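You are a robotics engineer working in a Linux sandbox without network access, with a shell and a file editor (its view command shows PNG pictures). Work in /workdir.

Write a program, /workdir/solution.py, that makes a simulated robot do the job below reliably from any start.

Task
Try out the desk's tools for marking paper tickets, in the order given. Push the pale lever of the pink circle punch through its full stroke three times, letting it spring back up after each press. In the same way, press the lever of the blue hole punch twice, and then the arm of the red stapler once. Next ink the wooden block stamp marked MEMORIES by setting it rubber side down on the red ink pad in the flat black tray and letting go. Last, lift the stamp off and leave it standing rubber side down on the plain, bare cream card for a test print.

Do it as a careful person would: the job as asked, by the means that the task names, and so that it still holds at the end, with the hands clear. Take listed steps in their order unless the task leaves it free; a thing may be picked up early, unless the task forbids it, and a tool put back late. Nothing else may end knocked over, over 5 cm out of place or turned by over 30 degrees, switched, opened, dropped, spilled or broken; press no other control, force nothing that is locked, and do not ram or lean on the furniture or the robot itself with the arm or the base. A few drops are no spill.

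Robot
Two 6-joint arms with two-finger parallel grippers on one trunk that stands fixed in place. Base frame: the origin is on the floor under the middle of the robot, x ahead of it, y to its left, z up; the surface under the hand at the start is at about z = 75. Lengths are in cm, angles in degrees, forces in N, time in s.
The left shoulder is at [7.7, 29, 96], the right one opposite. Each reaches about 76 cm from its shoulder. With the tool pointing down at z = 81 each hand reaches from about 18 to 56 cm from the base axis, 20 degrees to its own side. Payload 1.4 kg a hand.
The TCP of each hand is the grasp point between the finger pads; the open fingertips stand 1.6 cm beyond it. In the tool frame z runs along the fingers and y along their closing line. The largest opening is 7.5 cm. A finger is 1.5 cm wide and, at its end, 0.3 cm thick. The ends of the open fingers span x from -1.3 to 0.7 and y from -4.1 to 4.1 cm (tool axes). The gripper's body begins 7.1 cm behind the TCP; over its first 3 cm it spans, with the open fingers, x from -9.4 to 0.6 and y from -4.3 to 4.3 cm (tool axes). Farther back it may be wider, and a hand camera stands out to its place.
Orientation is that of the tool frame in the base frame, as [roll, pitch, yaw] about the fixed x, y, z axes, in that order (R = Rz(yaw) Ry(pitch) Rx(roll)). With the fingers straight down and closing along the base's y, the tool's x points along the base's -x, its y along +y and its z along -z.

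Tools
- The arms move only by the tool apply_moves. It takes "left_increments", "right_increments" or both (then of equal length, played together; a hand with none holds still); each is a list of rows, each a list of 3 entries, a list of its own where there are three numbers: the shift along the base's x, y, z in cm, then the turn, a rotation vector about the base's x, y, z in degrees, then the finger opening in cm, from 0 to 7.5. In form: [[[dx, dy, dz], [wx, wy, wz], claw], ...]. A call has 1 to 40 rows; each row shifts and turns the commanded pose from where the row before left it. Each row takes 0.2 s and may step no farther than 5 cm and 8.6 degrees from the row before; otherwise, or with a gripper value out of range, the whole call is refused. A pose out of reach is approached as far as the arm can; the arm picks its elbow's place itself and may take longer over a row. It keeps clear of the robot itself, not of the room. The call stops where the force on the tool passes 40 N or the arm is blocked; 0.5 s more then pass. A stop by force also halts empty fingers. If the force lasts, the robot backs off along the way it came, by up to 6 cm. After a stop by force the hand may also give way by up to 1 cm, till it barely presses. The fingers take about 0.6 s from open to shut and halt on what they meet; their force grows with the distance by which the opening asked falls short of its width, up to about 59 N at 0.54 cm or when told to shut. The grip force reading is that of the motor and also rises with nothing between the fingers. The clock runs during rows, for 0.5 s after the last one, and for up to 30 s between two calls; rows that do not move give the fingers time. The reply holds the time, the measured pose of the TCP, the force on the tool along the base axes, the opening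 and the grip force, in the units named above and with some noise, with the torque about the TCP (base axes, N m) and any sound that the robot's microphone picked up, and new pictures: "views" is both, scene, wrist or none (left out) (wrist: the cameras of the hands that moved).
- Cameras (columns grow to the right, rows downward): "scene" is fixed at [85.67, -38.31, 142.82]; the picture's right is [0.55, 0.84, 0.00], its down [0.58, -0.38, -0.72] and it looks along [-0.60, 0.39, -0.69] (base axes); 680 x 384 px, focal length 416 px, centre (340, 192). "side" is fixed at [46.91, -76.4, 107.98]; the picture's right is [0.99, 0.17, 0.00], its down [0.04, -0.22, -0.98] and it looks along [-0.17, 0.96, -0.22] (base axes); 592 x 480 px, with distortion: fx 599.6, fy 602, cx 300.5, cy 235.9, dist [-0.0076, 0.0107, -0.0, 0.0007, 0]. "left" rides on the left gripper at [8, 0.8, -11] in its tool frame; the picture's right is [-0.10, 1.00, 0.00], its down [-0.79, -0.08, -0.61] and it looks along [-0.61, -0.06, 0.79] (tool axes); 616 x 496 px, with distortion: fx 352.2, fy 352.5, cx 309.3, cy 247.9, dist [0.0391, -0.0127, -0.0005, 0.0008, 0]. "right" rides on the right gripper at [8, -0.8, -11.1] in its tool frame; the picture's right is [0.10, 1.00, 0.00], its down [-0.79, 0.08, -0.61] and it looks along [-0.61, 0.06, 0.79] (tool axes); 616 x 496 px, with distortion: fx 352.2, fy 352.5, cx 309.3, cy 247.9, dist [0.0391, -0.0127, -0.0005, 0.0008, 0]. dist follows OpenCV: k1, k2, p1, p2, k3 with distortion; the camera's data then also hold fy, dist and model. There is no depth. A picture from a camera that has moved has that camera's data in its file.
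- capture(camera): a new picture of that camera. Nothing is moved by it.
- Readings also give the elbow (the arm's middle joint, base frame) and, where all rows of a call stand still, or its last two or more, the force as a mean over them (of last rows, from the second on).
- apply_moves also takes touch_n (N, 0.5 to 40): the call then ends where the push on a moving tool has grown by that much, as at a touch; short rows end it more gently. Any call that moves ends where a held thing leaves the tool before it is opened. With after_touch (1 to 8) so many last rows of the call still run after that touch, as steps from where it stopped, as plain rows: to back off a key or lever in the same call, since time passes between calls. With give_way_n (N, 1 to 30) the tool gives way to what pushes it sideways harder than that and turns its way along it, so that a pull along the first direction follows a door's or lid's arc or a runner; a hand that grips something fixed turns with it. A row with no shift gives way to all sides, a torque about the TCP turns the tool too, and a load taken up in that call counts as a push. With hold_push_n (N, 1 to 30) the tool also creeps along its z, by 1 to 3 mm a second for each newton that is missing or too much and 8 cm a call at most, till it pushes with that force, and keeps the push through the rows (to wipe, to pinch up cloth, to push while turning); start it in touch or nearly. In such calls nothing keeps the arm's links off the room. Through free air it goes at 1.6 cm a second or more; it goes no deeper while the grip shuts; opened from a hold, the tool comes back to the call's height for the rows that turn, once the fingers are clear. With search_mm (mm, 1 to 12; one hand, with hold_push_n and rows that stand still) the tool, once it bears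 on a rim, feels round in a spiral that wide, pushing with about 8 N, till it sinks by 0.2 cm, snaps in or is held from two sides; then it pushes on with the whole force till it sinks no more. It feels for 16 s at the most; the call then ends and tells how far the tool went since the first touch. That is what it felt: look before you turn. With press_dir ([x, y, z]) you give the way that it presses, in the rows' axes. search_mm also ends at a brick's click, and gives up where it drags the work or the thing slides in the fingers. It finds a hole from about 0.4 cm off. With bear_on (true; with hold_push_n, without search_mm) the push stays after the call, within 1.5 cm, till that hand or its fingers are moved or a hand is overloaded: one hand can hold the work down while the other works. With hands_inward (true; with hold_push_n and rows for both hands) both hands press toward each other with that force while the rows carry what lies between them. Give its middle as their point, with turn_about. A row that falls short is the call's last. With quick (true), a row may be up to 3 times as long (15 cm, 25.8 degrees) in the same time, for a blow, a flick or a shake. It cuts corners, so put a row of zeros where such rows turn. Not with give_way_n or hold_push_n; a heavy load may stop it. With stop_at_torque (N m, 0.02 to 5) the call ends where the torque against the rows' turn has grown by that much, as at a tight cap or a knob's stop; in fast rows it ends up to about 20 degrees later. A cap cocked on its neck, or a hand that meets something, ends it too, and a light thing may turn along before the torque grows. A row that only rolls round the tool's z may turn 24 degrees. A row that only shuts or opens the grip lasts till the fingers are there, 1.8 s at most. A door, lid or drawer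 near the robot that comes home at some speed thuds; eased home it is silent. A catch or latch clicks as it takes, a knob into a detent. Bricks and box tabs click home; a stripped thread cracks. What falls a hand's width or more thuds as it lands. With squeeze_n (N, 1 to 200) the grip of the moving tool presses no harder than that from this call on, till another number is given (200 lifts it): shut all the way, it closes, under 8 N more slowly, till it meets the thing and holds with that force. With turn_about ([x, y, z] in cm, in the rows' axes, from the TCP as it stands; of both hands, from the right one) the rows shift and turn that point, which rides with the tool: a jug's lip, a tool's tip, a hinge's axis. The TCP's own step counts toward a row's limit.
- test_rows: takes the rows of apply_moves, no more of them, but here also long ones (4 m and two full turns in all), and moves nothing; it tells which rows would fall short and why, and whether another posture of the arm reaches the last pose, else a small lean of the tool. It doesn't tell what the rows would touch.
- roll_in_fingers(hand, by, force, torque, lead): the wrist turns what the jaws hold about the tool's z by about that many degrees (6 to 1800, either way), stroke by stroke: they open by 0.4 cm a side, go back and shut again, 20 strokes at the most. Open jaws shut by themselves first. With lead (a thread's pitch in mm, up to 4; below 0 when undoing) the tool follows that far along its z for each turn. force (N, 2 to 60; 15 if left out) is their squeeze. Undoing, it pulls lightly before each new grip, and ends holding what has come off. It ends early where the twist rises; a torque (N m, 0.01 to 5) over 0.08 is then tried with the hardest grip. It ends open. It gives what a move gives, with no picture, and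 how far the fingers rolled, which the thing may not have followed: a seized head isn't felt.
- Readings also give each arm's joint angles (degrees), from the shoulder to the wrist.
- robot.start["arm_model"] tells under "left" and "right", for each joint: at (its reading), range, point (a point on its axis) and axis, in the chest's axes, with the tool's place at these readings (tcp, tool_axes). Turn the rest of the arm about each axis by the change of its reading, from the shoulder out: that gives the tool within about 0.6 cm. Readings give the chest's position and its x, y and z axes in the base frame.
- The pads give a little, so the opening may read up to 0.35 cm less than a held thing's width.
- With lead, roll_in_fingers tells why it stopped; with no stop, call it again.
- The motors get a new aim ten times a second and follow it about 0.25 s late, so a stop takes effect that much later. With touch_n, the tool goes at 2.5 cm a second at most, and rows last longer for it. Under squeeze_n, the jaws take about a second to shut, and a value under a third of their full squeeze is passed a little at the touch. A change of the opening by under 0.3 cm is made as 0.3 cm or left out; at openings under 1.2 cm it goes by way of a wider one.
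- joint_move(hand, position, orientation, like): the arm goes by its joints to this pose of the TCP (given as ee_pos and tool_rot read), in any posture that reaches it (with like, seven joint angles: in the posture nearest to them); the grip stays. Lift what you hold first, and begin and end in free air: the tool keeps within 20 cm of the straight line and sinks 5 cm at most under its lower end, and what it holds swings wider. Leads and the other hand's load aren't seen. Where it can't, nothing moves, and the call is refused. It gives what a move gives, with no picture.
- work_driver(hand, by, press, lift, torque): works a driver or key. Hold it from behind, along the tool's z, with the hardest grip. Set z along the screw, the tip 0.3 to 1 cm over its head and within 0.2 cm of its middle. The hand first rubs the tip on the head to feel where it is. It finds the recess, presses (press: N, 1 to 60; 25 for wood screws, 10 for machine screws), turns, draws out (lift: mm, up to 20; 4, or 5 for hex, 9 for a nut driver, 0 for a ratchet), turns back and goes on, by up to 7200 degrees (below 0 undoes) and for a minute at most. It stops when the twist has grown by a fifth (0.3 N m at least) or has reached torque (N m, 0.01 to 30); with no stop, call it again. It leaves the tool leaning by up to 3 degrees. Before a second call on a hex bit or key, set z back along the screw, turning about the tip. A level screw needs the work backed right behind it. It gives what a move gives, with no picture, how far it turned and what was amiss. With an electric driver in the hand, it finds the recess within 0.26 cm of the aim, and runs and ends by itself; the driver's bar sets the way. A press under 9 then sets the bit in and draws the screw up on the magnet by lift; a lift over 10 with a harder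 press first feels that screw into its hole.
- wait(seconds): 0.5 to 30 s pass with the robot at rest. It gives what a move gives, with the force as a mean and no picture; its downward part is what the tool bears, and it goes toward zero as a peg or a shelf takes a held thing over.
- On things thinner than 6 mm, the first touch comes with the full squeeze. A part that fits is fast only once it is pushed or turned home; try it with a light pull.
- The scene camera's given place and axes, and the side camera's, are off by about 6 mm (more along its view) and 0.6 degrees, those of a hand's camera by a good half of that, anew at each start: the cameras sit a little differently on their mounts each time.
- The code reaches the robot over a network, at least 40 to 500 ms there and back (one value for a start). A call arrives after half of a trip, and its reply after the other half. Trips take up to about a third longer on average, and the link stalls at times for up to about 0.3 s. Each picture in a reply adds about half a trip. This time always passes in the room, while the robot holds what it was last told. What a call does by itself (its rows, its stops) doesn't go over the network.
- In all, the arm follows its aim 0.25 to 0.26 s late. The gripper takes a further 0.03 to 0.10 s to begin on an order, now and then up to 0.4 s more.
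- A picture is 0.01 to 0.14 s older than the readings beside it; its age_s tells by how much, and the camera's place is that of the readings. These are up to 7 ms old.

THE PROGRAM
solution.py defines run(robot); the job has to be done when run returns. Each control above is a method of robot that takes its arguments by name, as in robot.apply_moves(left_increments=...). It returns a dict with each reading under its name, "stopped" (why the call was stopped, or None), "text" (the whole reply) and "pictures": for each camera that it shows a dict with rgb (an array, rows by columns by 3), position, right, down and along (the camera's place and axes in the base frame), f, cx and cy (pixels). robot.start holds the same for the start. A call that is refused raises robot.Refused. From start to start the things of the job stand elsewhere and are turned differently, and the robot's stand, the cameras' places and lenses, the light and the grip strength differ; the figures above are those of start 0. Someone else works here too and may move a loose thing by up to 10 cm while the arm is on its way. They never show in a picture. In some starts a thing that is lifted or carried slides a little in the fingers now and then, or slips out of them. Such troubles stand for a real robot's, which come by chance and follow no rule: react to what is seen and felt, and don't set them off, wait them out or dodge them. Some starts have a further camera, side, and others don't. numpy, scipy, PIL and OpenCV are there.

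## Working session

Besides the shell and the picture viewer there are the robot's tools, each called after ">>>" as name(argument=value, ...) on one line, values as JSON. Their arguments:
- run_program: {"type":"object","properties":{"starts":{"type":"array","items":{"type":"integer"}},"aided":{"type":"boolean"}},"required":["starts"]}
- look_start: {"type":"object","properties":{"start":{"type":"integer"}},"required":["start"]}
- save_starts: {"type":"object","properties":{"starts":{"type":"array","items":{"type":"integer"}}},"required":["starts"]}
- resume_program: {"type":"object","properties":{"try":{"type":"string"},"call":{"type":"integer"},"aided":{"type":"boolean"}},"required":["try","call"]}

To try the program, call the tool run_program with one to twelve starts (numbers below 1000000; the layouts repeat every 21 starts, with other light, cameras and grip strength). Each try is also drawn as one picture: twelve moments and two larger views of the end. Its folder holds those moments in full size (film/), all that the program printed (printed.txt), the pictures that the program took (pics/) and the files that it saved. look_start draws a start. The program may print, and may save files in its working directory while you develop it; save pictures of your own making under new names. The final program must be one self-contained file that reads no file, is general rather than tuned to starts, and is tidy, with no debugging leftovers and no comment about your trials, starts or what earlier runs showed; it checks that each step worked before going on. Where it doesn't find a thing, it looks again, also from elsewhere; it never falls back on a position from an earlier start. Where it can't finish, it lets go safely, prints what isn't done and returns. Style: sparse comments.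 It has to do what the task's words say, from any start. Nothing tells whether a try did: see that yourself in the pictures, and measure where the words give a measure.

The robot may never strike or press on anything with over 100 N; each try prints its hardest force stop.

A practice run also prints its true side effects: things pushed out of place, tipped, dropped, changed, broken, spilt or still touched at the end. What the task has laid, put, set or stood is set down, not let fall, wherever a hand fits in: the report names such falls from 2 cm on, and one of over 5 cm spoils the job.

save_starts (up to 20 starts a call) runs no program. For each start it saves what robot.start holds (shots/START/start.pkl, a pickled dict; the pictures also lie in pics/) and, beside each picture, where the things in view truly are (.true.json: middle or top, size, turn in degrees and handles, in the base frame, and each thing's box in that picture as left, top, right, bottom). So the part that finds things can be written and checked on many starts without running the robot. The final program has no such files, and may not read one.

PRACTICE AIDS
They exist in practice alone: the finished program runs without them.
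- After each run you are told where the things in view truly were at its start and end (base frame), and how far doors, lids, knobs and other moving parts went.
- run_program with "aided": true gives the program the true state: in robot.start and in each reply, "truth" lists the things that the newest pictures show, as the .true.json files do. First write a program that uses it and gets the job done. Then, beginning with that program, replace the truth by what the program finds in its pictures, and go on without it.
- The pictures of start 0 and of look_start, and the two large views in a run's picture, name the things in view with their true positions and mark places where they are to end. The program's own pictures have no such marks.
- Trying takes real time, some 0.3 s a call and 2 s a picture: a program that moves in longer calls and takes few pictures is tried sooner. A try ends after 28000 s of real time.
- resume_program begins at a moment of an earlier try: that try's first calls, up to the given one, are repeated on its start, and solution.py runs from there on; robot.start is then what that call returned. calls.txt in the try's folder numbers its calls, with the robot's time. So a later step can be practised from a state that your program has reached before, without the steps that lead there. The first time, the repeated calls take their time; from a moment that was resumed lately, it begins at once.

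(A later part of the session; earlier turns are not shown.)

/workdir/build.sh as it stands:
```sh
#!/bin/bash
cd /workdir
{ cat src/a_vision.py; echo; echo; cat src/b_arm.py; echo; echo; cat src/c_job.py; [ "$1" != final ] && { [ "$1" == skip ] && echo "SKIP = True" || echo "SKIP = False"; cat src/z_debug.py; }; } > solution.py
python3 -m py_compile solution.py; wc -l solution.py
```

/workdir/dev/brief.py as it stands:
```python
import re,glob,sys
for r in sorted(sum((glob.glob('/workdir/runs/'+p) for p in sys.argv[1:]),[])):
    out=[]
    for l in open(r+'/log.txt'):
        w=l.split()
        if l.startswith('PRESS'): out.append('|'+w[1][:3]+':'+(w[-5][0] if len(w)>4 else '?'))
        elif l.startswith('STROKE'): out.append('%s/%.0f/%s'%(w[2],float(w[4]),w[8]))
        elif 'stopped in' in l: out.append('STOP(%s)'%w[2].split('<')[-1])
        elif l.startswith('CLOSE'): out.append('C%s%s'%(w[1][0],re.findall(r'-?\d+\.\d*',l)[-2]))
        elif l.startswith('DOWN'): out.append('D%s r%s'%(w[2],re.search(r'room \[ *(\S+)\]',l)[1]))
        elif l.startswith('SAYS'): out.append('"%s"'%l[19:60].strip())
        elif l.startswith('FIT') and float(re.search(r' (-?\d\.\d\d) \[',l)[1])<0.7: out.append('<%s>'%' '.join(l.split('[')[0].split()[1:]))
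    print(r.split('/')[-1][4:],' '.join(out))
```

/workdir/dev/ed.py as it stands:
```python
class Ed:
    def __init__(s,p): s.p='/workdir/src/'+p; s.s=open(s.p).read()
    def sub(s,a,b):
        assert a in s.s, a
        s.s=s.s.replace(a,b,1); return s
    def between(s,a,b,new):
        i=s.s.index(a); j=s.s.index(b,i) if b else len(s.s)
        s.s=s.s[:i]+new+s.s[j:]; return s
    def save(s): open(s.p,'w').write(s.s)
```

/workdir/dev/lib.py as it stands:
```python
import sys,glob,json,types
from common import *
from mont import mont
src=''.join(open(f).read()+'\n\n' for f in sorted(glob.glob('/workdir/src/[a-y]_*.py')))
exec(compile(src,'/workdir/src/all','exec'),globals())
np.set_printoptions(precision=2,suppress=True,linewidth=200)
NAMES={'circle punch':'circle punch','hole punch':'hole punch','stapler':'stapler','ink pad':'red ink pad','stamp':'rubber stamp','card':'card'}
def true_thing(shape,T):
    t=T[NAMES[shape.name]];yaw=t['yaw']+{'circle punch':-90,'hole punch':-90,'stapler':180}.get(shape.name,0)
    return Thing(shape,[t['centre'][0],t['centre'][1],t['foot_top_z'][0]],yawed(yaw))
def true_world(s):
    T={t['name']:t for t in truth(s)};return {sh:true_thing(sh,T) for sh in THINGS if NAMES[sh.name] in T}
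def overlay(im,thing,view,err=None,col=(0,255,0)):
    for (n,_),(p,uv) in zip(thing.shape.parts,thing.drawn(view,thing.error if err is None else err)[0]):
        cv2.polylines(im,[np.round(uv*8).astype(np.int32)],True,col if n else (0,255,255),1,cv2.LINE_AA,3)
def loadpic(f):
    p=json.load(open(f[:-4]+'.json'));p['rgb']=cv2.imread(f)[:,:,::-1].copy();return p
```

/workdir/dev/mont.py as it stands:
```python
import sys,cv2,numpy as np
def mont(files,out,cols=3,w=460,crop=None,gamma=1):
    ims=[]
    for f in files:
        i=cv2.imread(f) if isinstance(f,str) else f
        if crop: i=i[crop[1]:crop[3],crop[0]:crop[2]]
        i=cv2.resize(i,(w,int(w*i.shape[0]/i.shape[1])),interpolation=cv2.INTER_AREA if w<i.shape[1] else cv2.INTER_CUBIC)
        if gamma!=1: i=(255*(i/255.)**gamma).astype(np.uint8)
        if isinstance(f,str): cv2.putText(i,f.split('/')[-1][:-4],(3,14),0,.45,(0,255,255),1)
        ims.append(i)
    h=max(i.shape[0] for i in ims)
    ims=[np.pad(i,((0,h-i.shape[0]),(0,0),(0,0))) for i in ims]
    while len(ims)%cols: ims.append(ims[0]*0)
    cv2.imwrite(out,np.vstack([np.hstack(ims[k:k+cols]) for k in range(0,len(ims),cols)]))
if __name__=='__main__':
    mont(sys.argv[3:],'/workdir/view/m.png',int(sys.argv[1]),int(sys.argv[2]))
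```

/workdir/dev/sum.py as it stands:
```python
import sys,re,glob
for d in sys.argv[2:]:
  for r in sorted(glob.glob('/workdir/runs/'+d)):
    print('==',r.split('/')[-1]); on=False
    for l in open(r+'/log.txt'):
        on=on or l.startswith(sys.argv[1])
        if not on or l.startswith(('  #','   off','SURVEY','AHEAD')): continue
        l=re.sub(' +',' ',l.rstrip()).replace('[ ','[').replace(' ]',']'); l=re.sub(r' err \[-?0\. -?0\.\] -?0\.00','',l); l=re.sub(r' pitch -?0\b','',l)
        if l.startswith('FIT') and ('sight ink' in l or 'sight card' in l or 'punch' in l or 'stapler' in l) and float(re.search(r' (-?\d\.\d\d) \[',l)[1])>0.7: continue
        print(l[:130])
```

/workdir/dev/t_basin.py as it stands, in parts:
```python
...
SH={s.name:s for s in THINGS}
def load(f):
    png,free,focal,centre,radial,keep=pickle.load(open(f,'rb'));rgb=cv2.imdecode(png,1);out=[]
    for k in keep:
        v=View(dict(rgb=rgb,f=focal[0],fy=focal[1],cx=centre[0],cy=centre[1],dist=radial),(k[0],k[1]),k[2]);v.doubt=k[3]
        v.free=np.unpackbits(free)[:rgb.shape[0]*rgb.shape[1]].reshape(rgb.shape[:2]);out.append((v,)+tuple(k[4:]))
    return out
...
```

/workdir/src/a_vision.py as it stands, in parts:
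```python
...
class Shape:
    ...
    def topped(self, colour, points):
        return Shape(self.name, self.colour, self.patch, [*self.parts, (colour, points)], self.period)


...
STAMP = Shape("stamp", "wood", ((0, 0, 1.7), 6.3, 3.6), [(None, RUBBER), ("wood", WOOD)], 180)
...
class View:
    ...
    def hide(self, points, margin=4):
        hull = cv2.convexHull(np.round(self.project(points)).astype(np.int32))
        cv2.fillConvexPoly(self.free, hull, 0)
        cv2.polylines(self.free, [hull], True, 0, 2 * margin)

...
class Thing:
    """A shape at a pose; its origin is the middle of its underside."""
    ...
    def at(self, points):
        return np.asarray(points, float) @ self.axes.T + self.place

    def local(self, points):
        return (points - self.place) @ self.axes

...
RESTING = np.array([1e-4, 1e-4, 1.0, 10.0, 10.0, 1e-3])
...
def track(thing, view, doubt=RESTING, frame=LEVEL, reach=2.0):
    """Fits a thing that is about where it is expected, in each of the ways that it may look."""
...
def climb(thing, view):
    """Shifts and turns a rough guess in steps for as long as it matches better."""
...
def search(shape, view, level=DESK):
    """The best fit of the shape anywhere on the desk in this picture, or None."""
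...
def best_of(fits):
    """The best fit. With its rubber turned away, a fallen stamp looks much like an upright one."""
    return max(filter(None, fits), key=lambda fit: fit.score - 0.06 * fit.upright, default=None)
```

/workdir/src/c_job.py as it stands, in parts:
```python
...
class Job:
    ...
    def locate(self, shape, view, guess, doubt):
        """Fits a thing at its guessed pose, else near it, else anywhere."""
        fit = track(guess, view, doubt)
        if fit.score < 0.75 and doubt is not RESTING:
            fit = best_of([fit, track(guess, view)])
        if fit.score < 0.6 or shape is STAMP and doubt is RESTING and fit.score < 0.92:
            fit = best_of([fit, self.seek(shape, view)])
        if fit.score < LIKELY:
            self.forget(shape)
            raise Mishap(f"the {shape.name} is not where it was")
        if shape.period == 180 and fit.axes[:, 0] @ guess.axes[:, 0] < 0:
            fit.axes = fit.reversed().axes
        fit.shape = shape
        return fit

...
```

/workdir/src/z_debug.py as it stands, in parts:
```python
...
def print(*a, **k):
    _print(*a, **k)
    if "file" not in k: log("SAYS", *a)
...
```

```bash
cd /workdir; awk '/^AHEAD/{on=1} on' runs/027_start1011/log.txt | sed -n '10,26p' | cut -c1-140; cd dev; python3 - <<'EOF'
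from ed import Ed
Ed('c_job.py').sub('''        if fit.score < 0.75 and doubt is not RESTING:
            fit = best_of([fit, track(guess, view)])
        if fit.score < 0.6 or shape is STAMP''','''        if fit.score < (0.88 if doubt is RESTING else 0.75):
            fit = best_of([fit, track(guess, view), track(climb(guess, view), view)])
        if fit.score < 0.7 or shape is STAMP''').save()
EOF
```

```text
  #124 t246 steer<travel<close_in l 7 [ 0.09  0.09 -6.48] p [39.0, 16.72, 80.44] F [-0.2, -0.5, 1.7] w 7.5 
  #126 t0 capture<view<view_past_load left   p None F None w None 
FIT 11 sight stamp* 0.83 [39.17 16.48 75.  ] yaw -27 pitch 0 err [0.62 0.5 ] 1.08
   off [-0.    0.    1.55] [-0.96 -4.46 -0.05] change 1.1627366686676763
  #127 t251 travel<close_in<pick l 3 [ 0.19 -0.24  0.  ] p [38.99, 16.64, 80.26] F [-1.6, 0.2, -0.2] w 7.5 
  #128 t252 steer<travel<close_in l 2 [ 0.19 -0.16 -1.15] p [39.4, 16.43, 79.35] F [0.1, -0.9, 2.2] w 7.5 
  #130 t0 capture<view<view_past_load left   p None F None w None 
FIT 12 sight stamp* 0.85 [39.11 16.5  75.  ] yaw -27 pitch 0 err [0.23 0.03] -0.09
   off [-0.    0.    1.46] [-0.73 -4.43 -0.06] change 0.11189698842488519
  #131 t257 steer<pick<stand_stamp l 3 [-0.28  0.06 -1.45] p [38.99, 16.56, 77.8] F [-0.9, 0.9, 1.2] w 7.5 
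  #132 t258 steer<pick<stand_stamp l 5 [ 0.13 -0.07 -2.1 ] p [39.26, 16.35, 75.98] F [-1.8, -0.3, 4.7] w 7.49 
  #133 t260 steer<pick<stand_stamp l 2 [-0.14  0.14 -0.28] p [39.25, 16.38, 75.94] F [-1.7, 1.0, 8.9] w 7.48 
  #134 t261 steer<pick<stand_stamp l 2 [0.  0.  0.5] p [39.24, 16.37, 75.95] F [0.4, -1.2, 2.6] w 7.49 
  #135 t262 steer<pick<stand_stamp l 2 [0.01 0.01 0.49] p [39.25, 16.41, 75.97] F [1.9, -0.8, -1.6] w 7.5 
  #136 t263 steer<pick<stand_stamp l 2 [ 0.   -0.03  0.47] p [38.74, 16.62, 76.11] F [0.8, -1.2, -2.1] w 7.5 
  #137 t264 steer<pick<stand_stamp l 2 [ 0.51 -0.24  0.33] p [38.94, 16.5, 76.26] F [0.3, -0.3, -1.6] w 7.5 
  #138 t266 set_fingers<close_on<pick l 4 [0. 0. 0.] p [39.03, 16.43, 76.38] F [1.09, -0.6, -0.67] w 2.92 
```

```bash
cd /workdir; ./build.sh; cd dev; OMP_NUM_THREADS=1 timeout 500 python3 mock.py 1:move 12
```

```text
1432 solution.py
1:move calls 162 strokes [3, 2, 1] lifts 2 off card [-0.5 -0.5  0. ] up 1.00 held [] ['rest [40.  25.3] drop 0.2 up [0 0 1]', 'rest [54.3 -3. ] drop 0.0 up [0 0 1]']
Trying again: the stamp has been moved.
12 calls 156 strokes [3, 2, 1] lifts 2 off card [-1.  -0.6  0. ] up 1.00 held [] 
```

>>> run_program(starts=[1009,1017,1020,1024,1027,1028])

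```text
start 1009: the program ran to its end; ended at 398 s after 189 calls; force stops 0; side effects: none; picture: runs/028_start1009/film.png
truly, at the start (base frame, cm): punch lever middle [39.5, -5.0, 80.8], turned to -14.0 degrees (shut -14.0, open 0.0); hole punch lever middle [38.0, -22.0, 80.8], turned to -0.0 degrees (shut 0.0, open 16.0); stapler arm middle [37.0, 9.9, 79.1], turned to -0.0 degrees (shut 0.0, open 9.0); rubber stamp middle [22.4, 29.9, 76.2], turned -115.0 degrees; red ink pad middle [40.2, 25.1, 75.8], turned 158.0 degrees; card middle [53.6, -3.1, 75.0], turned 145.0 degrees; stapler middle [37.0, 10.0, 76.6], turned -90.0 degrees; hole punch middle [39.0, -22.0, 76.9], turned -90.0 degrees; card strip middle [53.0, -36.5, 75.0], turned -93.0 degrees; self-adhesive button middle [57.1, 27.5, 75.4], turned -70.0 degrees; short piece of twine middle [59.1, 28.7, 75.3]; punch ram middle [39.0, -5.0, 78.8], slid to 1.22 (shut -0.1, open 1.4); heart sticker middle [60.3, 25.0, 75.2], turned -90.0 degrees; circle punch middle [37.8, -5.0, 77.5], turned -90.0 degrees; card strip middle [36.2, -7.0, 76.2], turned -90.0 degrees; long piece of twine middle [62.8, 16.9, 75.5]
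truly, at the end (base frame, cm): punch lever middle [39.6, -5.0, 80.8], turned to -14.0 degrees (shut -14.0, open 0.0); hole punch lever middle [38.0, -22.0, 80.8], turned to -0.0 degrees (shut 0.0, open 16.0); stapler arm middle [37.0, 9.8, 79.1], turned to -0.0 degrees (shut 0.0, open 9.0); rubber stamp middle [53.7, -3.1, 76.3], turned -36.0 degrees; red ink pad middle [40.2, 25.2, 75.8], turned 158.0 degrees; card middle [53.6, -3.1, 75.0], turned 145.0 degrees; hole punch middle [39.1, -22.0, 76.9], turned -90.0 degrees; card strip middle [53.0, -36.5, 75.0], turned -93.0 degrees; black paper offcut middle [51.6, 58.6, 75.0], its own corners [[47.5, 59.2, 75.0], [50.8, 55.1, 75.0], [55.4, 57.5, 75.0], [52.6, 62.7, 75.0]], 100% lying open; film strip paper middle [54.3, 54.0, 75.0], its own corners [[51.6, 54.8, 75.0], [52.7, 51.6, 75.0], [57.0, 53.1, 75.0], [56.0, 56.3, 75.0]], 100% lying open; paper camera middle [54.3, 56.2, 75.2], its own corners [[52.5, 58.4, 75.2], [51.4, 55.8, 75.2], [56.1, 53.9, 75.2], [57.2, 56.5, 75.3]], 100% lying open; white tape roll middle [54.5, 61.8, 75.7], turned -90.0 degrees; starry paper card middle [53.8, 62.6, 75.1], its own corners [[51.7, 66.1, 75.1], [51.3, 58.6, 75.1], [56.0, 59.1, 75.2], [56.2, 66.6, 75.2]], 100% lying open; paper ticket middle [54.5, 61.9, 75.2], its own corners [[52.6, 62.7, 75.2], [54.6, 59.7, 75.2], [56.4, 61.0, 75.3], [54.4, 64.0, 75.2]], 100% lying open; round paper tag middle [57.7, 57.9, 75.3], its own corners [[55.8, 59.8, 75.2], [55.8, 55.8, 75.3], [59.7, 56.0, 75.4], [59.7, 60.1, 75.3]], 100% lying open; sheet of clear wrapping film middle [56.7, 60.5, 75.1], its own corners [[51.8, 68.3, 75.0], [49.9, 54.4, 75.0], [61.6, 52.5, 75.2], [63.4, 67.0, 75.3]], 100% lying open
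truly, parts that move: punch lever turns from -14 (shut) to 0 (open) degrees: -14 at the start, -14 to 0 on the way, -14 at the end; hole punch lever turns from 0 (shut) to 16 (open) degrees: -0 at the start, -0 to 16 on the way, -0 at the end; stapler arm turns from 0 (shut) to 9 (open) degrees: -0 at the start, -0 to 9 on the way, -0 at the end; punch ram slides from -1 (shut) to 14 (open) mm: 12.2 at the start, -0 to 12.2 on the way, 12.2 at the end

start 1017: the program ran to its end; ended at 354 s after 205 calls; force stops 0; side effects: none; picture: runs/028_start1017/film.png
truly, at the start (base frame, cm): punch lever middle [49.5, -10.0, 80.8], turned to -14.0 degrees (shut -14.0, open 0.0); hole punch lever middle [48.0, -27.0, 80.8], turned to -0.0 degrees (shut 0.0, open 16.0); stapler arm middle [47.0, 4.8, 79.1], turned to -0.0 degrees (shut 0.0, open 9.0); rubber stamp middle [41.9, 31.0, 76.2], turned 171.0 degrees; red ink pad middle [48.3, 23.7, 75.8], turned 7.0 degrees; card middle [63.7, -6.4, 75.0], turned -47.0 degrees; stapler middle [47.0, 5.0, 76.6], turned -90.0 degrees; punch ram middle [49.0, -10.0, 78.8], slid to 1.22 (shut -0.1, open 1.4); card strip middle [46.2, -12.0, 76.2], turned -90.0 degrees; circle punch middle [47.8, -10.0, 77.5], turned -90.0 degrees; hole punch middle [49.0, -27.0, 76.9], turned -90.0 degrees; self-adhesive button middle [67.1, 22.5, 75.4], turned -70.0 degrees; card strip middle [63.0, -41.5, 75.0], turned -93.0 degrees
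truly, at the end (base frame, cm): punch lever middle [49.6, -10.0, 80.8], turned to -14.0 degrees (shut -14.0, open 0.0); hole punch lever middle [48.1, -27.0, 80.8], turned to -0.0 degrees (shut 0.0, open 16.0); stapler arm middle [47.0, 4.8, 79.1], turned to -0.0 degrees (shut 0.0, open 9.0); rubber stamp middle [64.2, -6.8, 76.3], turned 132.0 degrees; red ink pad middle [48.3, 23.8, 75.8], turned 7.0 degrees; card middle [64.1, -6.7, 75.0], turned -47.0 degrees; hole punch middle [49.1, -27.0, 76.9], turned -90.0 degrees
truly, parts that move: punch lever turns from -14 (shut) to 0 (open) degrees: -14 at the start, -14 to 0 on the way, -14 at the end; hole punch lever turns from 0 (shut) to 16 (open) degrees: -0 at the start, -0 to 16 on the way, -0 at the end; stapler arm turns from 0 (shut) to 9 (open) degrees: -0 at the start, -0 to 9 on the way, -0 at the end; punch ram slides from -1 (shut) to 14 (open) mm: 12.2 at the start, -0 to 12.2 on the way, 12.2 at the end
Trying again: the stamp has been moved.

start 1020: the program ran to its end; ended at 347 s after 195 calls; force stops 0; side effects: none; picture: runs/028_start1020/film.png
truly, at the start (base frame, cm): punch lever middle [39.5, 0.0, 80.8], turned to -14.0 degrees (shut -14.0, open 0.0); hole punch lever middle [38.0, -17.0, 80.8], turned to -0.0 degrees (shut 0.0, open 16.0); stapler arm middle [37.0, 14.9, 79.1], turned to -0.0 degrees (shut 0.0, open 9.0); rubber stamp middle [31.1, 15.0, 76.2], turned -98.0 degrees; red ink pad middle [33.8, 36.0, 75.8], turned -162.0 degrees; card middle [54.5, -16.4, 75.0], turned -111.0 degrees; stapler middle [37.0, 15.0, 76.6], turned -90.0 degrees; punch ram middle [39.0, 0.0, 78.8], slid to 1.22 (shut -0.1, open 1.4); self-adhesive button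 middle [57.1, 32.5, 75.4], turned -70.0 degrees; circle punch middle [37.9, 0.0, 77.5], turned -90.0 degrees; short piece of twine middle [59.1, 33.7, 75.3]; card strip middle [53.0, -31.5, 75.0], turned -93.0 degrees; card strip middle [36.2, -2.0, 76.2], turned -90.0 degrees; hole punch middle [39.0, -17.0, 76.9], turned -90.0 degrees; heart sticker middle [60.3, 30.0, 75.2], turned -90.0 degrees; long piece of twine middle [62.8, 21.9, 75.5]
truly, at the end (base frame, cm): punch lever middle [39.6, -0.1, 80.8], turned to -14.0 degrees (shut -14.0, open 0.0); hole punch lever middle [38.0, -17.0, 80.8], turned to -0.0 degrees (shut 0.0, open 16.0); stapler arm middle [37.0, 14.8, 79.1], turned to -0.0 degrees (shut 0.0, open 9.0); rubber stamp middle [54.9, -16.1, 76.3], turned -116.0 degrees; red ink pad middle [33.8, 36.0, 75.8], turned -162.0 degrees; card middle [54.7, -16.7, 75.0], turned -113.0 degrees; hole punch middle [39.1, -17.0, 76.9], turned -90.0 degrees; card strip middle [53.0, -31.5, 75.0], turned -93.0 degrees; stapler middle [37.0, 15.0, 76.6], turned -90.0 degrees; black paper offcut middle [51.6, 63.6, 75.0], its own corners [[47.5, 64.2, 75.0], [50.8, 60.1, 75.0], [55.4, 62.5, 75.0], [52.6, 67.7, 75.0]], 100% lying open; film strip paper middle [54.3, 59.0, 75.0], its own corners [[51.6, 59.8, 75.0], [52.7, 56.6, 75.0], [57.0, 58.1, 75.0], [56.0, 61.3, 75.0]], 100% lying open; paper camera middle [54.3, 61.2, 75.2], its own corners [[52.5, 63.4, 75.2], [51.4, 60.8, 75.2], [56.1, 58.9, 75.2], [57.2, 61.5, 75.3]], 100% lying open; self-adhesive button middle [57.1, 32.5, 75.4], turned -70.0 degrees; short piece of twine middle [59.1, 33.7, 75.3]; white tape roll middle [54.5, 66.8, 75.7], turned -90.0 degrees; starry paper card middle [53.8, 67.6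, 75.1], its own corners [[51.7, 71.1, 75.1], [51.3, 63.6, 75.1], [56.1, 64.1, 75.2], [56.2, 71.6, 75.2]], 100% lying open
truly, parts that move: punch lever turns from -14 (shut) to 0 (open) degrees: -14 at the start, -14 to 0 on the way, -14 at the end; hole punch lever turns from 0 (shut) to 16 (open) degrees: -0 at the start, -0 to 16 on the way, -0 at the end; stapler arm turns from 0 (shut) to 9 (open) degrees: -0 at the start, -0 to 9 on the way, -0 at the end; punch ram slides from -1 (shut) to 14 (open) mm: 12.2 at the start, -0 to 12.2 on the way, 12.2 at the end

start 1024: the program ran to its end; ended at 410 s after 208 calls; force stops 0; side effects: none; picture: runs/028_start1024/film.png
truly, at the start (base frame, cm): punch lever middle [44.5, 0.0, 80.8], turned to -14.0 degrees (shut -14.0, open 0.0); hole punch lever middle [43.0, -17.0, 80.8], turned to -0.0 degrees (shut 0.0, open 16.0); stapler arm middle [42.0, 14.9, 79.1], turned to -0.0 degrees (shut 0.0, open 9.0); rubber stamp middle [29.8, 29.6, 76.2], turned 50.0 degrees; red ink pad middle [47.6, 31.4, 75.8], turned 12.0 degrees; card middle [60.0, 3.4, 75.0], turned -63.0 degrees; stapler middle [42.0, 15.0, 76.6], turned -90.0 degrees; punch ram middle [44.0, 0.0, 78.8], slid to 1.22 (shut -0.1, open 1.4); hole punch middle [44.0, -17.0, 76.9], turned -90.0 degrees; circle punch middle [42.9, 0.0, 77.5], turned -90.0 degrees; card strip middle [41.2, -2.0, 76.2], turned -90.0 degrees; card strip middle [58.0, -31.5, 75.0], turned -93.0 degrees; self-adhesive button middle [62.1, 32.5, 75.4], turned -70.0 degrees; short piece of twine middle [64.1, 33.7, 75.3]; heart sticker middle [65.3, 30.0, 75.2], turned -90.0 degrees; long piece of twine middle [67.8, 21.9, 75.5]
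truly, at the end (base frame, cm): punch lever middle [44.6, -0.1, 80.8], turned to -14.0 degrees (shut -14.0, open 0.0); hole punch lever middle [43.0, -17.0, 80.8], turned to -0.0 degrees (shut 0.0, open 16.0); stapler arm middle [42.0, 14.8, 79.1], turned to -0.0 degrees (shut 0.0, open 9.0); rubber stamp middle [60.0, 3.2, 76.3], turned -55.0 degrees; red ink pad middle [47.5, 31.5, 75.8], turned 12.0 degrees; card middle [59.8, 3.1, 75.0], turned -62.0 degrees; hole punch middle [44.1, -17.0, 76.9], turned -90.0 degrees; stapler middle [42.0, 15.0, 76.6], turned -90.0 degrees; card strip middle [58.0, -31.5, 75.0], turned -93.0 degrees; black paper offcut middle [56.6, 63.6, 75.0], its own corners [[52.5, 64.2, 75.0], [55.8, 60.1, 75.0], [60.4, 62.5, 75.0], [57.6, 67.7, 75.0]], 100% lying open; film strip paper middle [59.3, 58.9, 75.0], its own corners [[56.6, 59.8, 75.0], [57.7, 56.6, 75.0], [62.0, 58.1, 75.0], [61.0, 61.3, 75.0]], 100% lying open
truly, parts that move: punch lever turns from -14 (shut) to 0 (open) degrees: -14 at the start, -14 to 0 on the way, -14 at the end; hole punch lever turns from 0 (shut) to 16 (open) degrees: -0 at the start, -0 to 16 on the way, -0 at the end; stapler arm turns from 0 (shut) to 9 (open) degrees: -0 at the start, -0 to 9 on the way, -0 at the end; punch ram slides from -1 (shut) to 14 (open) mm: 12.2 at the start, -0 to 12.2 on the way, 12.2 at the end
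Trying again: the stamp has been moved.

start 1027: the program ran to its end; ended at 339 s after 187 calls; force stops 0; side effects: none; picture: runs/028_start1027/film.png
truly, at the start (base frame, cm): punch lever middle [44.5, -5.0, 80.8], turned to -14.0 degrees (shut -14.0, open 0.0); hole punch lever middle [43.0, -22.0, 80.8], turned to -0.0 degrees (shut 0.0, open 16.0); stapler arm middle [42.0, 9.9, 79.1], turned to -0.0 degrees (shut 0.0, open 9.0); rubber stamp middle [27.7, 20.3, 76.2], turned -122.0 degrees; red ink pad middle [41.4, 27.2, 75.8], turned 165.0 degrees; card middle [58.4, -4.9, 75.0], turned 153.0 degrees; punch ram middle [44.0, -5.0, 78.8], slid to 1.22 (shut -0.1, open 1.4); card strip middle [41.2, -7.0, 76.2], turned -90.0 degrees; circle punch middle [42.8, -5.0, 77.5], turned -90.0 degrees; stapler middle [42.0, 10.0, 76.6], turned -90.0 degrees; hole punch middle [44.0, -22.0, 76.9], turned -90.0 degrees; self-adhesive button middle [62.1, 27.5, 75.4], turned -70.0 degrees; self-adhesive button middle [67.0, -8.5, 75.3], turned -90.0 degrees; self-adhesive button middle [66.5, -18.5, 75.3], turned -40.0 degrees; self-adhesive button middle [67.5, -13.5, 75.3], turned -65.0 degrees; short piece of twine middle [64.1, 28.7, 75.3]
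truly, at the end (base frame, cm): punch lever middle [44.6, -5.0, 80.8], turned to -14.0 degrees (shut -14.0, open 0.0); hole punch lever middle [43.0, -22.0, 80.8], turned to -0.0 degrees (shut 0.0, open 16.0); stapler arm middle [42.0, 9.8, 79.1], turned to -0.0 degrees (shut 0.0, open 9.0); rubber stamp middle [58.9, -5.1, 76.3], turned 116.0 degrees; red ink pad middle [41.4, 27.1, 75.8], turned 165.0 degrees; card middle [58.6, -5.1, 75.0], turned 154.0 degrees; hole punch middle [44.1, -22.0, 76.9], turned -90.0 degrees; card strip middle [58.0, -36.5, 75.0], turned -93.0 degrees; black paper offcut middle [56.6, 58.6, 75.0], its own corners [[52.5, 59.2, 75.0], [55.8, 55.1, 75.0], [60.4, 57.5, 75.0], [57.6, 62.7, 75.0]], 100% lying open; paper word strip middle [56.0, 61.4, 75.1], its own corners [[55.8, 62.8, 75.1], [55.7, 60.0, 75.1], [56.2, 59.9, 75.1], [56.3, 62.8, 75.1]], 100% lying open; paper label middle [56.9, 60.8, 75.2], its own corners [[56.9, 62.2, 75.2], [56.4, 59.5, 75.2], [56.9, 59.3, 75.2], [57.4, 62.1, 75.2]], 100% lying open; film strip paper middle [59.3, 53.9, 75.0], its own corners [[56.6, 54.8, 75.0], [57.7, 51.6, 75.0], [62.0, 53.1, 75.0], [61.0, 56.3, 75.0]], 100% lying open; paper camera middle [59.3, 56.2, 75.2], its own corners [[57.5, 58.4, 75.2], [56.4, 55.8, 75.2], [61.1, 53.9, 75.2], [62.2, 56.5, 75.3]], 100% lying open
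truly, parts that move: punch lever turns from -14 (shut) to 0 (open) degrees: -14 at the start, -14 to 0 on the way, -14 at the end; hole punch lever turns from 0 (shut) to 16 (open) degrees: -0 at the start, -0 to 16 on the way, -0 at the end; stapler arm turns from 0 (shut) to 9 (open) degrees: -0 at the start, -0 to 9 on the way, -0 at the end; punch ram slides from -1 (shut) to 14 (open) mm: 12.2 at the start, -0 to 12.2 on the way, 12.2 at the end

start 1028: the program ran to its end; ended at 354 s after 203 calls; force stops 0; side effects: none; picture: runs/028_start1028/film.png
truly, at the start (base frame, cm): punch lever middle [49.5, -5.0, 80.8], turned to -14.0 degrees (shut -14.0, open 0.0); hole punch lever middle [48.0, -22.0, 80.8], turned to -0.0 degrees (shut 0.0, open 16.0); stapler arm middle [47.0, 9.8, 79.1], turned to -0.0 degrees (shut 0.0, open 9.0); rubber stamp middle [41.4, 18.8, 76.2], turned 69.0 degrees; red ink pad middle [45.5, 37.6, 75.8], turned 20.0 degrees; card middle [68.9, -2.0, 75.0], turned -4.0 degrees; stapler middle [47.0, 10.0, 76.6], turned -90.0 degrees; hole punch middle [49.0, -22.0, 76.9], turned -90.0 degrees; punch ram middle [49.0, -5.0, 78.8], slid to 1.22 (shut -0.1, open 1.4); circle punch middle [47.8, -5.0, 77.5], turned -90.0 degrees; card strip middle [46.2, -7.0, 76.2], turned -90.0 degrees; card strip middle [63.0, -36.5, 75.0], turned -93.0 degrees; self-adhesive button middle [67.1, 27.5, 75.4], turned -70.0 degrees; short piece of twine middle [69.1, 28.7, 75.3]
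truly, at the end (base frame, cm): punch lever middle [49.6, -5.0, 80.8], turned to -14.0 degrees (shut -14.0, open 0.0); hole punch lever middle [48.0, -22.0, 80.8], turned to -0.0 degrees (shut 0.0, open 16.0); stapler arm middle [47.0, 9.8, 79.1], turned to -0.0 degrees (shut 0.0, open 9.0); rubber stamp middle [68.3, -1.4, 76.3], turned -27.0 degrees; red ink pad middle [45.5, 37.6, 75.8], turned 20.0 degrees; card middle [69.6, -2.4, 75.0], turned -4.0 degrees; hole punch middle [49.1, -22.0, 76.9], turned -90.0 degrees
truly, parts that move: punch lever turns from -14 (shut) to 0 (open) degrees: -14 at the start, -14 to 0 on the way, -14 at the end; hole punch lever turns from 0 (shut) to 16 (open) degrees: -0 at the start, -0 to 16 on the way, -0 at the end; stapler arm turns from 0 (shut) to 9 (open) degrees: -0 at the start, -0 to 9 on the way, -0 at the end; punch ram slides from -1 (shut) to 14 (open) mm: 12.2 at the start, -0 to 12.2 on the way, 12.2 at the end
Trying again: the stamp has been moved.
```

```bash
cd /workdir; python3 dev/brief.py '028_*'; python3 dev/sum.py AHEAD 028_start1028 | cut -c1-110
```

```text
start1009 |cir:r -0.02/28/2 -0.02/25/5 -0.03/27/5 |hol:r 0.14/28/2 0.14/28/2 |sta:l 0.19/19/2 Cl3.6 D-0.02 r6.5 Cl1.7 D-0.02 r2.87
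start1017 |cir:r 0.16/26/2 0.09/25/6 0.11/26/6 |hol:r -0.08/21/2 -0.02/24/3 |sta:l 0.10/16/2 "the stamp has been moved." Cl2.7 D0.14 r8.07 Cl2.1 D0.07 r0.73
start1020 |cir:l 0.01/25/2 0.00/25/5 0.01/25/5 |hol:r -0.09/25/2 -0.13/26/2 |sta:l 0.08/18/2 Cl2.5 D0.13 r7.45 Cl2.0 D-0.03 r1.35
start1024 |cir:l 0.30/27/3 0.31/26/7 0.27/24/6 |hol:r 0.45/25/2 0.50/25/2 |sta:l 0.22/17/2 "the stamp has been moved." Cl0.7 <17 hold stamp 0.67> D0.12 r7.18 Cl2.1 D-0.02 r3.83
start1027 |cir:r 0.07/28/2 0.05/24/5 0.10/27/6 |hol:r -0.03/22/2 0.02/24/2 |sta:l 0.16/18/2 Cl3.0 D0.01 r6.05 <18 sight ink pad 0.49> Cl2.4 D-0.07 r1.54
start1028 |cir:r 0.11/26/3 0.13/26/7 0.09/25/6 |hol:r 0.07/24/3 0.05/23/2 |sta:l 0.17/16/2 "the stamp has been moved." Cl1.5 D0.43 r8.55 Cl1.1 D-0.02 r0.71
== 028_start1028
GRIP 0.3s left [-0. -0.7 2.15] head -21 tilt 35 w6 direct 0.00 handing inf
FIT 10 sight stamp 0.98 [43.63 26.61 75.] yaw 70 err [0.74 0.16] 0.85
SAYS Trying again: the stamp has been moved.
GRIP 0.1s left [0. 0. 2.25] head 70 tilt -0 w3 direct 0.00 handing inf
FIT 11 sight stamp 0.97 [44.06 26.75 75.] yaw 70 err [0.98 0.31] -0.35
GRIP 0.1s left [0. 0. 2.25] head 70 tilt -0 w3 direct 0.00 handing inf
FIT 12 sight stamp 0.97 [43.75 26.95 75.] yaw 70 err [0.38 0.97] -0.07
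CLOSE left grip [0. 0. 2.25] head 0 tilt -0 F [-1.4, 0.7, 1.5] w 2.91
FIT 13 hold stamp 0.84 [43.21 26.85 76.86] yaw 70 pitch 1
 grip [0.11 0.01 2.49] head 0 tilt -1
FIT 16 hold stamp 0.88 [45.75 38.21 80.33] yaw 24 pitch 3
 grip [0.05 0.04 2.63] head -0 tilt -3
DOWN miss 0.43 head 23 tilt -3 room [8.55] leeway 3.8
FIT 17 sight stamp 0.95 [46.24 38.16 76.6] yaw 23
GRIP 0.4s left [-2.1 0. 2.1] head 23 tilt 50 w3 direct 0.84 handing 1.38
FIT 18 sight stamp 0.96 [46.32 38.08 76.6] yaw 22
GRIP 0.4s left [-2.1 0. 2.1] head 22 tilt 50 w3 direct 0.84 handing 1.36
FIT 19 sight stamp* 0.88 [46.43 37.96 76.6] yaw 20
CLOSE left grip [-2.1 0. 2.1] head 0 tilt 50 F [-1.4, 1.5, 1.1] w 2.91
FIT 20 hold stamp 0.95 [45.51 37.82 78.75] yaw 21 pitch -2
 grip [-1.93 0.02 1.83] head -0 tilt 50
FIT 23 hold stamp 0.93 [67.82 -1.8 78.7] yaw -25
 grip [-2.11 0.07 1.87] head -1 tilt 50
DOWN miss -0.02 head -27 tilt 53 room [0.71] leeway 1.9
FIT 24 sight stamp* 0.84 [68.23 -1.57 75.] yaw -30
```

View /workdir/runs/028_start1028/film.png

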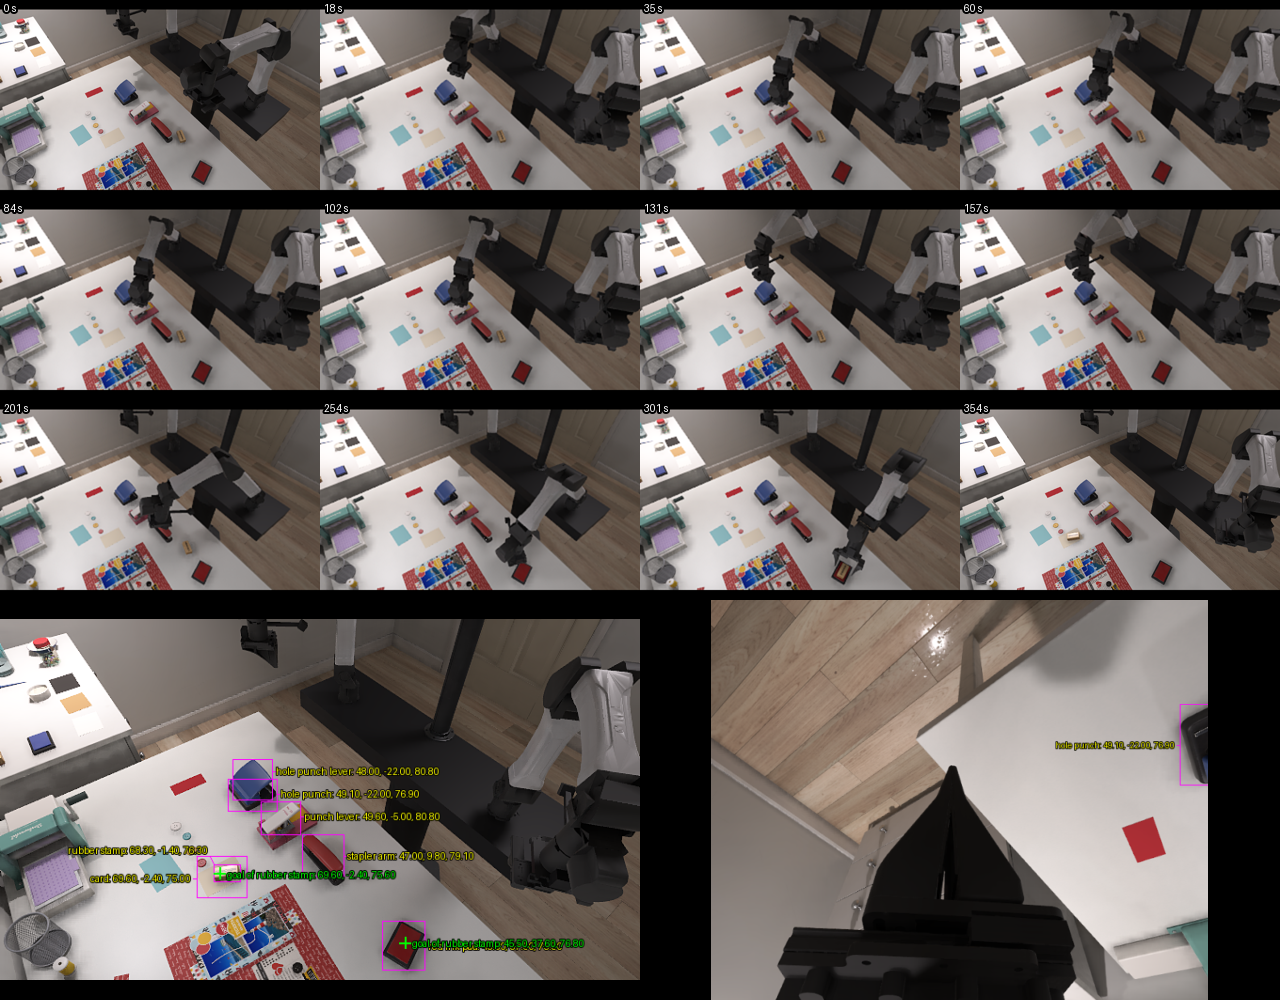

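```bash
cd /workdir; grep -E "^FIT 1[6-9]|^FIT 20" -A1 runs/028_start1027/log.txt | grep -v "^--" | cut -c1-120; python3 dev/mont.py 3 480 runs/028_start1027/fit17.jpg runs/028_start1027/fit18.jpg runs/028_start1024/fit17.jpg; grep -hE "^FIT.*sight (ink pad|card)" runs/02[678]*/log.txt | awk '{s=($4=="ink")?$6:$5; if (s<0.8) print $4, s}' | sort | tr '\n' ';'
```

```text
FIT 16 sight ink pad 0.87 [41.66 26.95 75.  ] yaw 169 pitch 0 err [-0.14 -0.11] -0.16
FIT 16 sight stamp 0.95 [41.97 27.08 76.6 ] yaw -11 pitch -0 err [0. 0.] 0.00
   off [-0.    0.    0.08] [ 0.62 -1.75  0.05] change 0.3388717562540199
FIT 17 sight ink pad 0.91 [41.76 27.26 75.  ] yaw 169 pitch -0 err [0.89 0.72] -0.17
FIT 17 sight stamp 0.95 [42.15 27.39 76.6 ] yaw -11 pitch -0 err [ 0. -0.] 0.00
   off [-0.   0.  -0.1] [ 1.51 -1.04  0.03] change 0.42855648170487165
FIT 18 sight ink pad 0.49 [41.8  27.18 75.  ] yaw 167 pitch -0 err [2.62 0.88] 0.07
FIT 18 sight stamp 0.93 [42.2 27.3 76.6] yaw -13 pitch -0 err [ 0. -0.] -0.00
   off [-0.    0.   -0.03] [ 4.14 -0.15  0.03] change 0.15176789297712304
FIT 19 hold stamp 0.92 [41.25 27.25 78.87] yaw -14 pitch -3 err [-0. -0.] -0.00
    grip [0.13 0.02 1.98] head 0 tilt 52
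FIT 20 sight card 0.98 [58.24 -5.02 75.  ] yaw 156 pitch 0 err [-2.45 -1.39] -0.73
   off [ 0.    0.   -0.76] [ 1.69 -1.54  0.08] change 1.0274971456187023
card 0.60;card 0.75;card 0.79;ink 0.49;ink 0.70;ink 0.71;ink 0.72;ink 0.72;ink 0.72;ink 0.72;ink 0.72;ink 0.75;ink 0.76;ink 0.76;ink 0.77;ink 0.78;ink 0.79;
```

View /workdir/view/m.png

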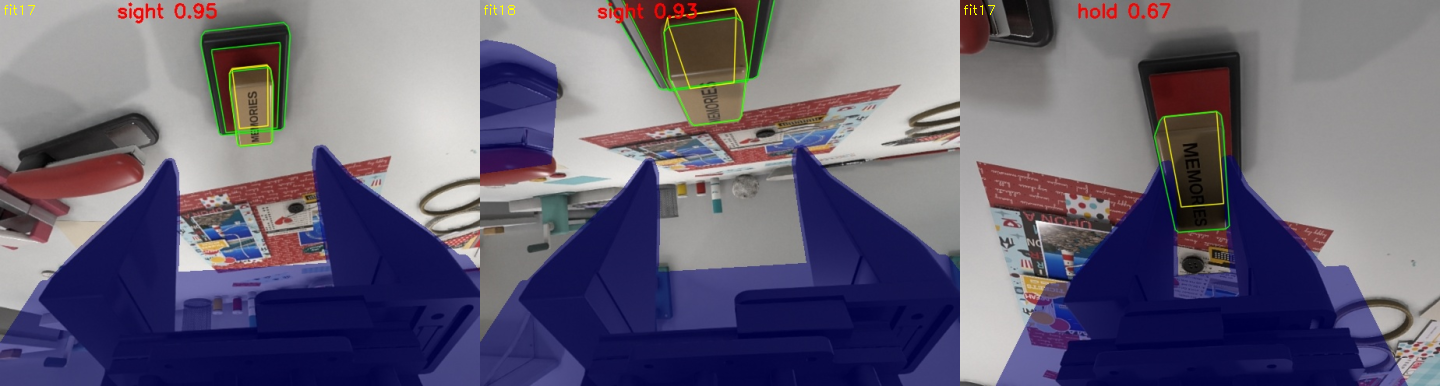

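```bash
cd /workdir/dev; cat > t_padon.py <<'EOF'
from t_basin import *
def one(f):
    items=load(f)
    if len(items)!=2 or items[0][1] not in('ink pad','card'): return None
    v,name,place,axes,error,guess,tag=items[0];sh=SH[name];g=Thing(sh,guess[0],guess[1]);st=Thing(STAMP,items[1][2],items[1][3])
    t=track(Thing(sh.topped(None,Thing(sh,place,axes).local(st.at(STAMP.points))),place,axes),v)
    s=search(sh,v);sc=(s.score,np.linalg.norm(s.place-place)) if s else (0,99)
    shows=v.shows(Thing(sh,place,axes))
    v.hide(st.at(STAMP.points),1);s=search(sh,v);s2=(s.score,np.linalg.norm(s.place-place)) if s else (0,99)
    return name,shows,t.score,*sc,*s2
if __name__=='__main__':
    fs=sorted(f for p in sys.argv[1:] for f in glob.glob('/workdir/runs/%s/fit*.pkl'%p))
    R=[r for r in Pool(2).map(one,fs) if r]
    for n in ('ink pad','card'):
        a=np.array([r[1:] for r in R if r[0]==n]);a=a[np.argsort(a[:,0])];print(n,len(a));print(a[:8]);print('full view pct',np.percentile(a[a[:,0]>0.9],[0,25,50,100],axis=0))
EOF
OMP_NUM_THREADS=1 python3 t_padon.py '02[678]_*'
```

```text
ink pad 64
[[ 0.88  0.49  0.33 15.72  0.32 18.15]
 [ 0.94  0.74  0.46 18.63  0.46 18.63]
 [ 1.    0.9   0.56  0.01  0.89  0.02]
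 [ 1.    0.82  0.6   0.01  0.82  0.01]
 [ 1.    0.9   0.55  0.    0.89  0.01]
 [ 1.    0.89  0.67  0.    0.87  0.01]
 [ 1.    0.8   0.75  3.72  0.41  2.34]
 [ 1.    0.88  0.49  0.02  0.86  0.09]]
full view pct [[ 0.94  0.7   0.38  0.    0.39  0.  ]
 [ 1.    0.84  0.5   0.01  0.7   0.01]
 [ 1.    0.88  0.56  0.02  0.83  0.02]
 [ 1.    0.92  0.76 59.91  0.93 59.91]]
card 21
[[1.   0.96 0.63 0.02 0.96 0.01]
 [1.   0.96 0.65 0.03 0.95 0.02]
 [1.   0.89 0.61 0.04 0.9  0.01]
 [1.   0.95 0.69 0.01 0.96 0.01]
 [1.   0.87 0.61 0.02 0.87 4.56]
 [1.   0.96 0.67 0.02 0.96 0.01]
 [1.   0.96 0.66 0.04 0.96 0.01]
 [1.   0.96 0.63 0.02 0.95 0.02]]
full view pct [[1.   0.87 0.58 0.   0.87 0.  ]
 [1.   0.94 0.63 0.01 0.93 0.01]
 [1.   0.95 0.66 0.02 0.95 0.01]
 [1.   0.97 0.73 0.1  0.97 4.56]]
```

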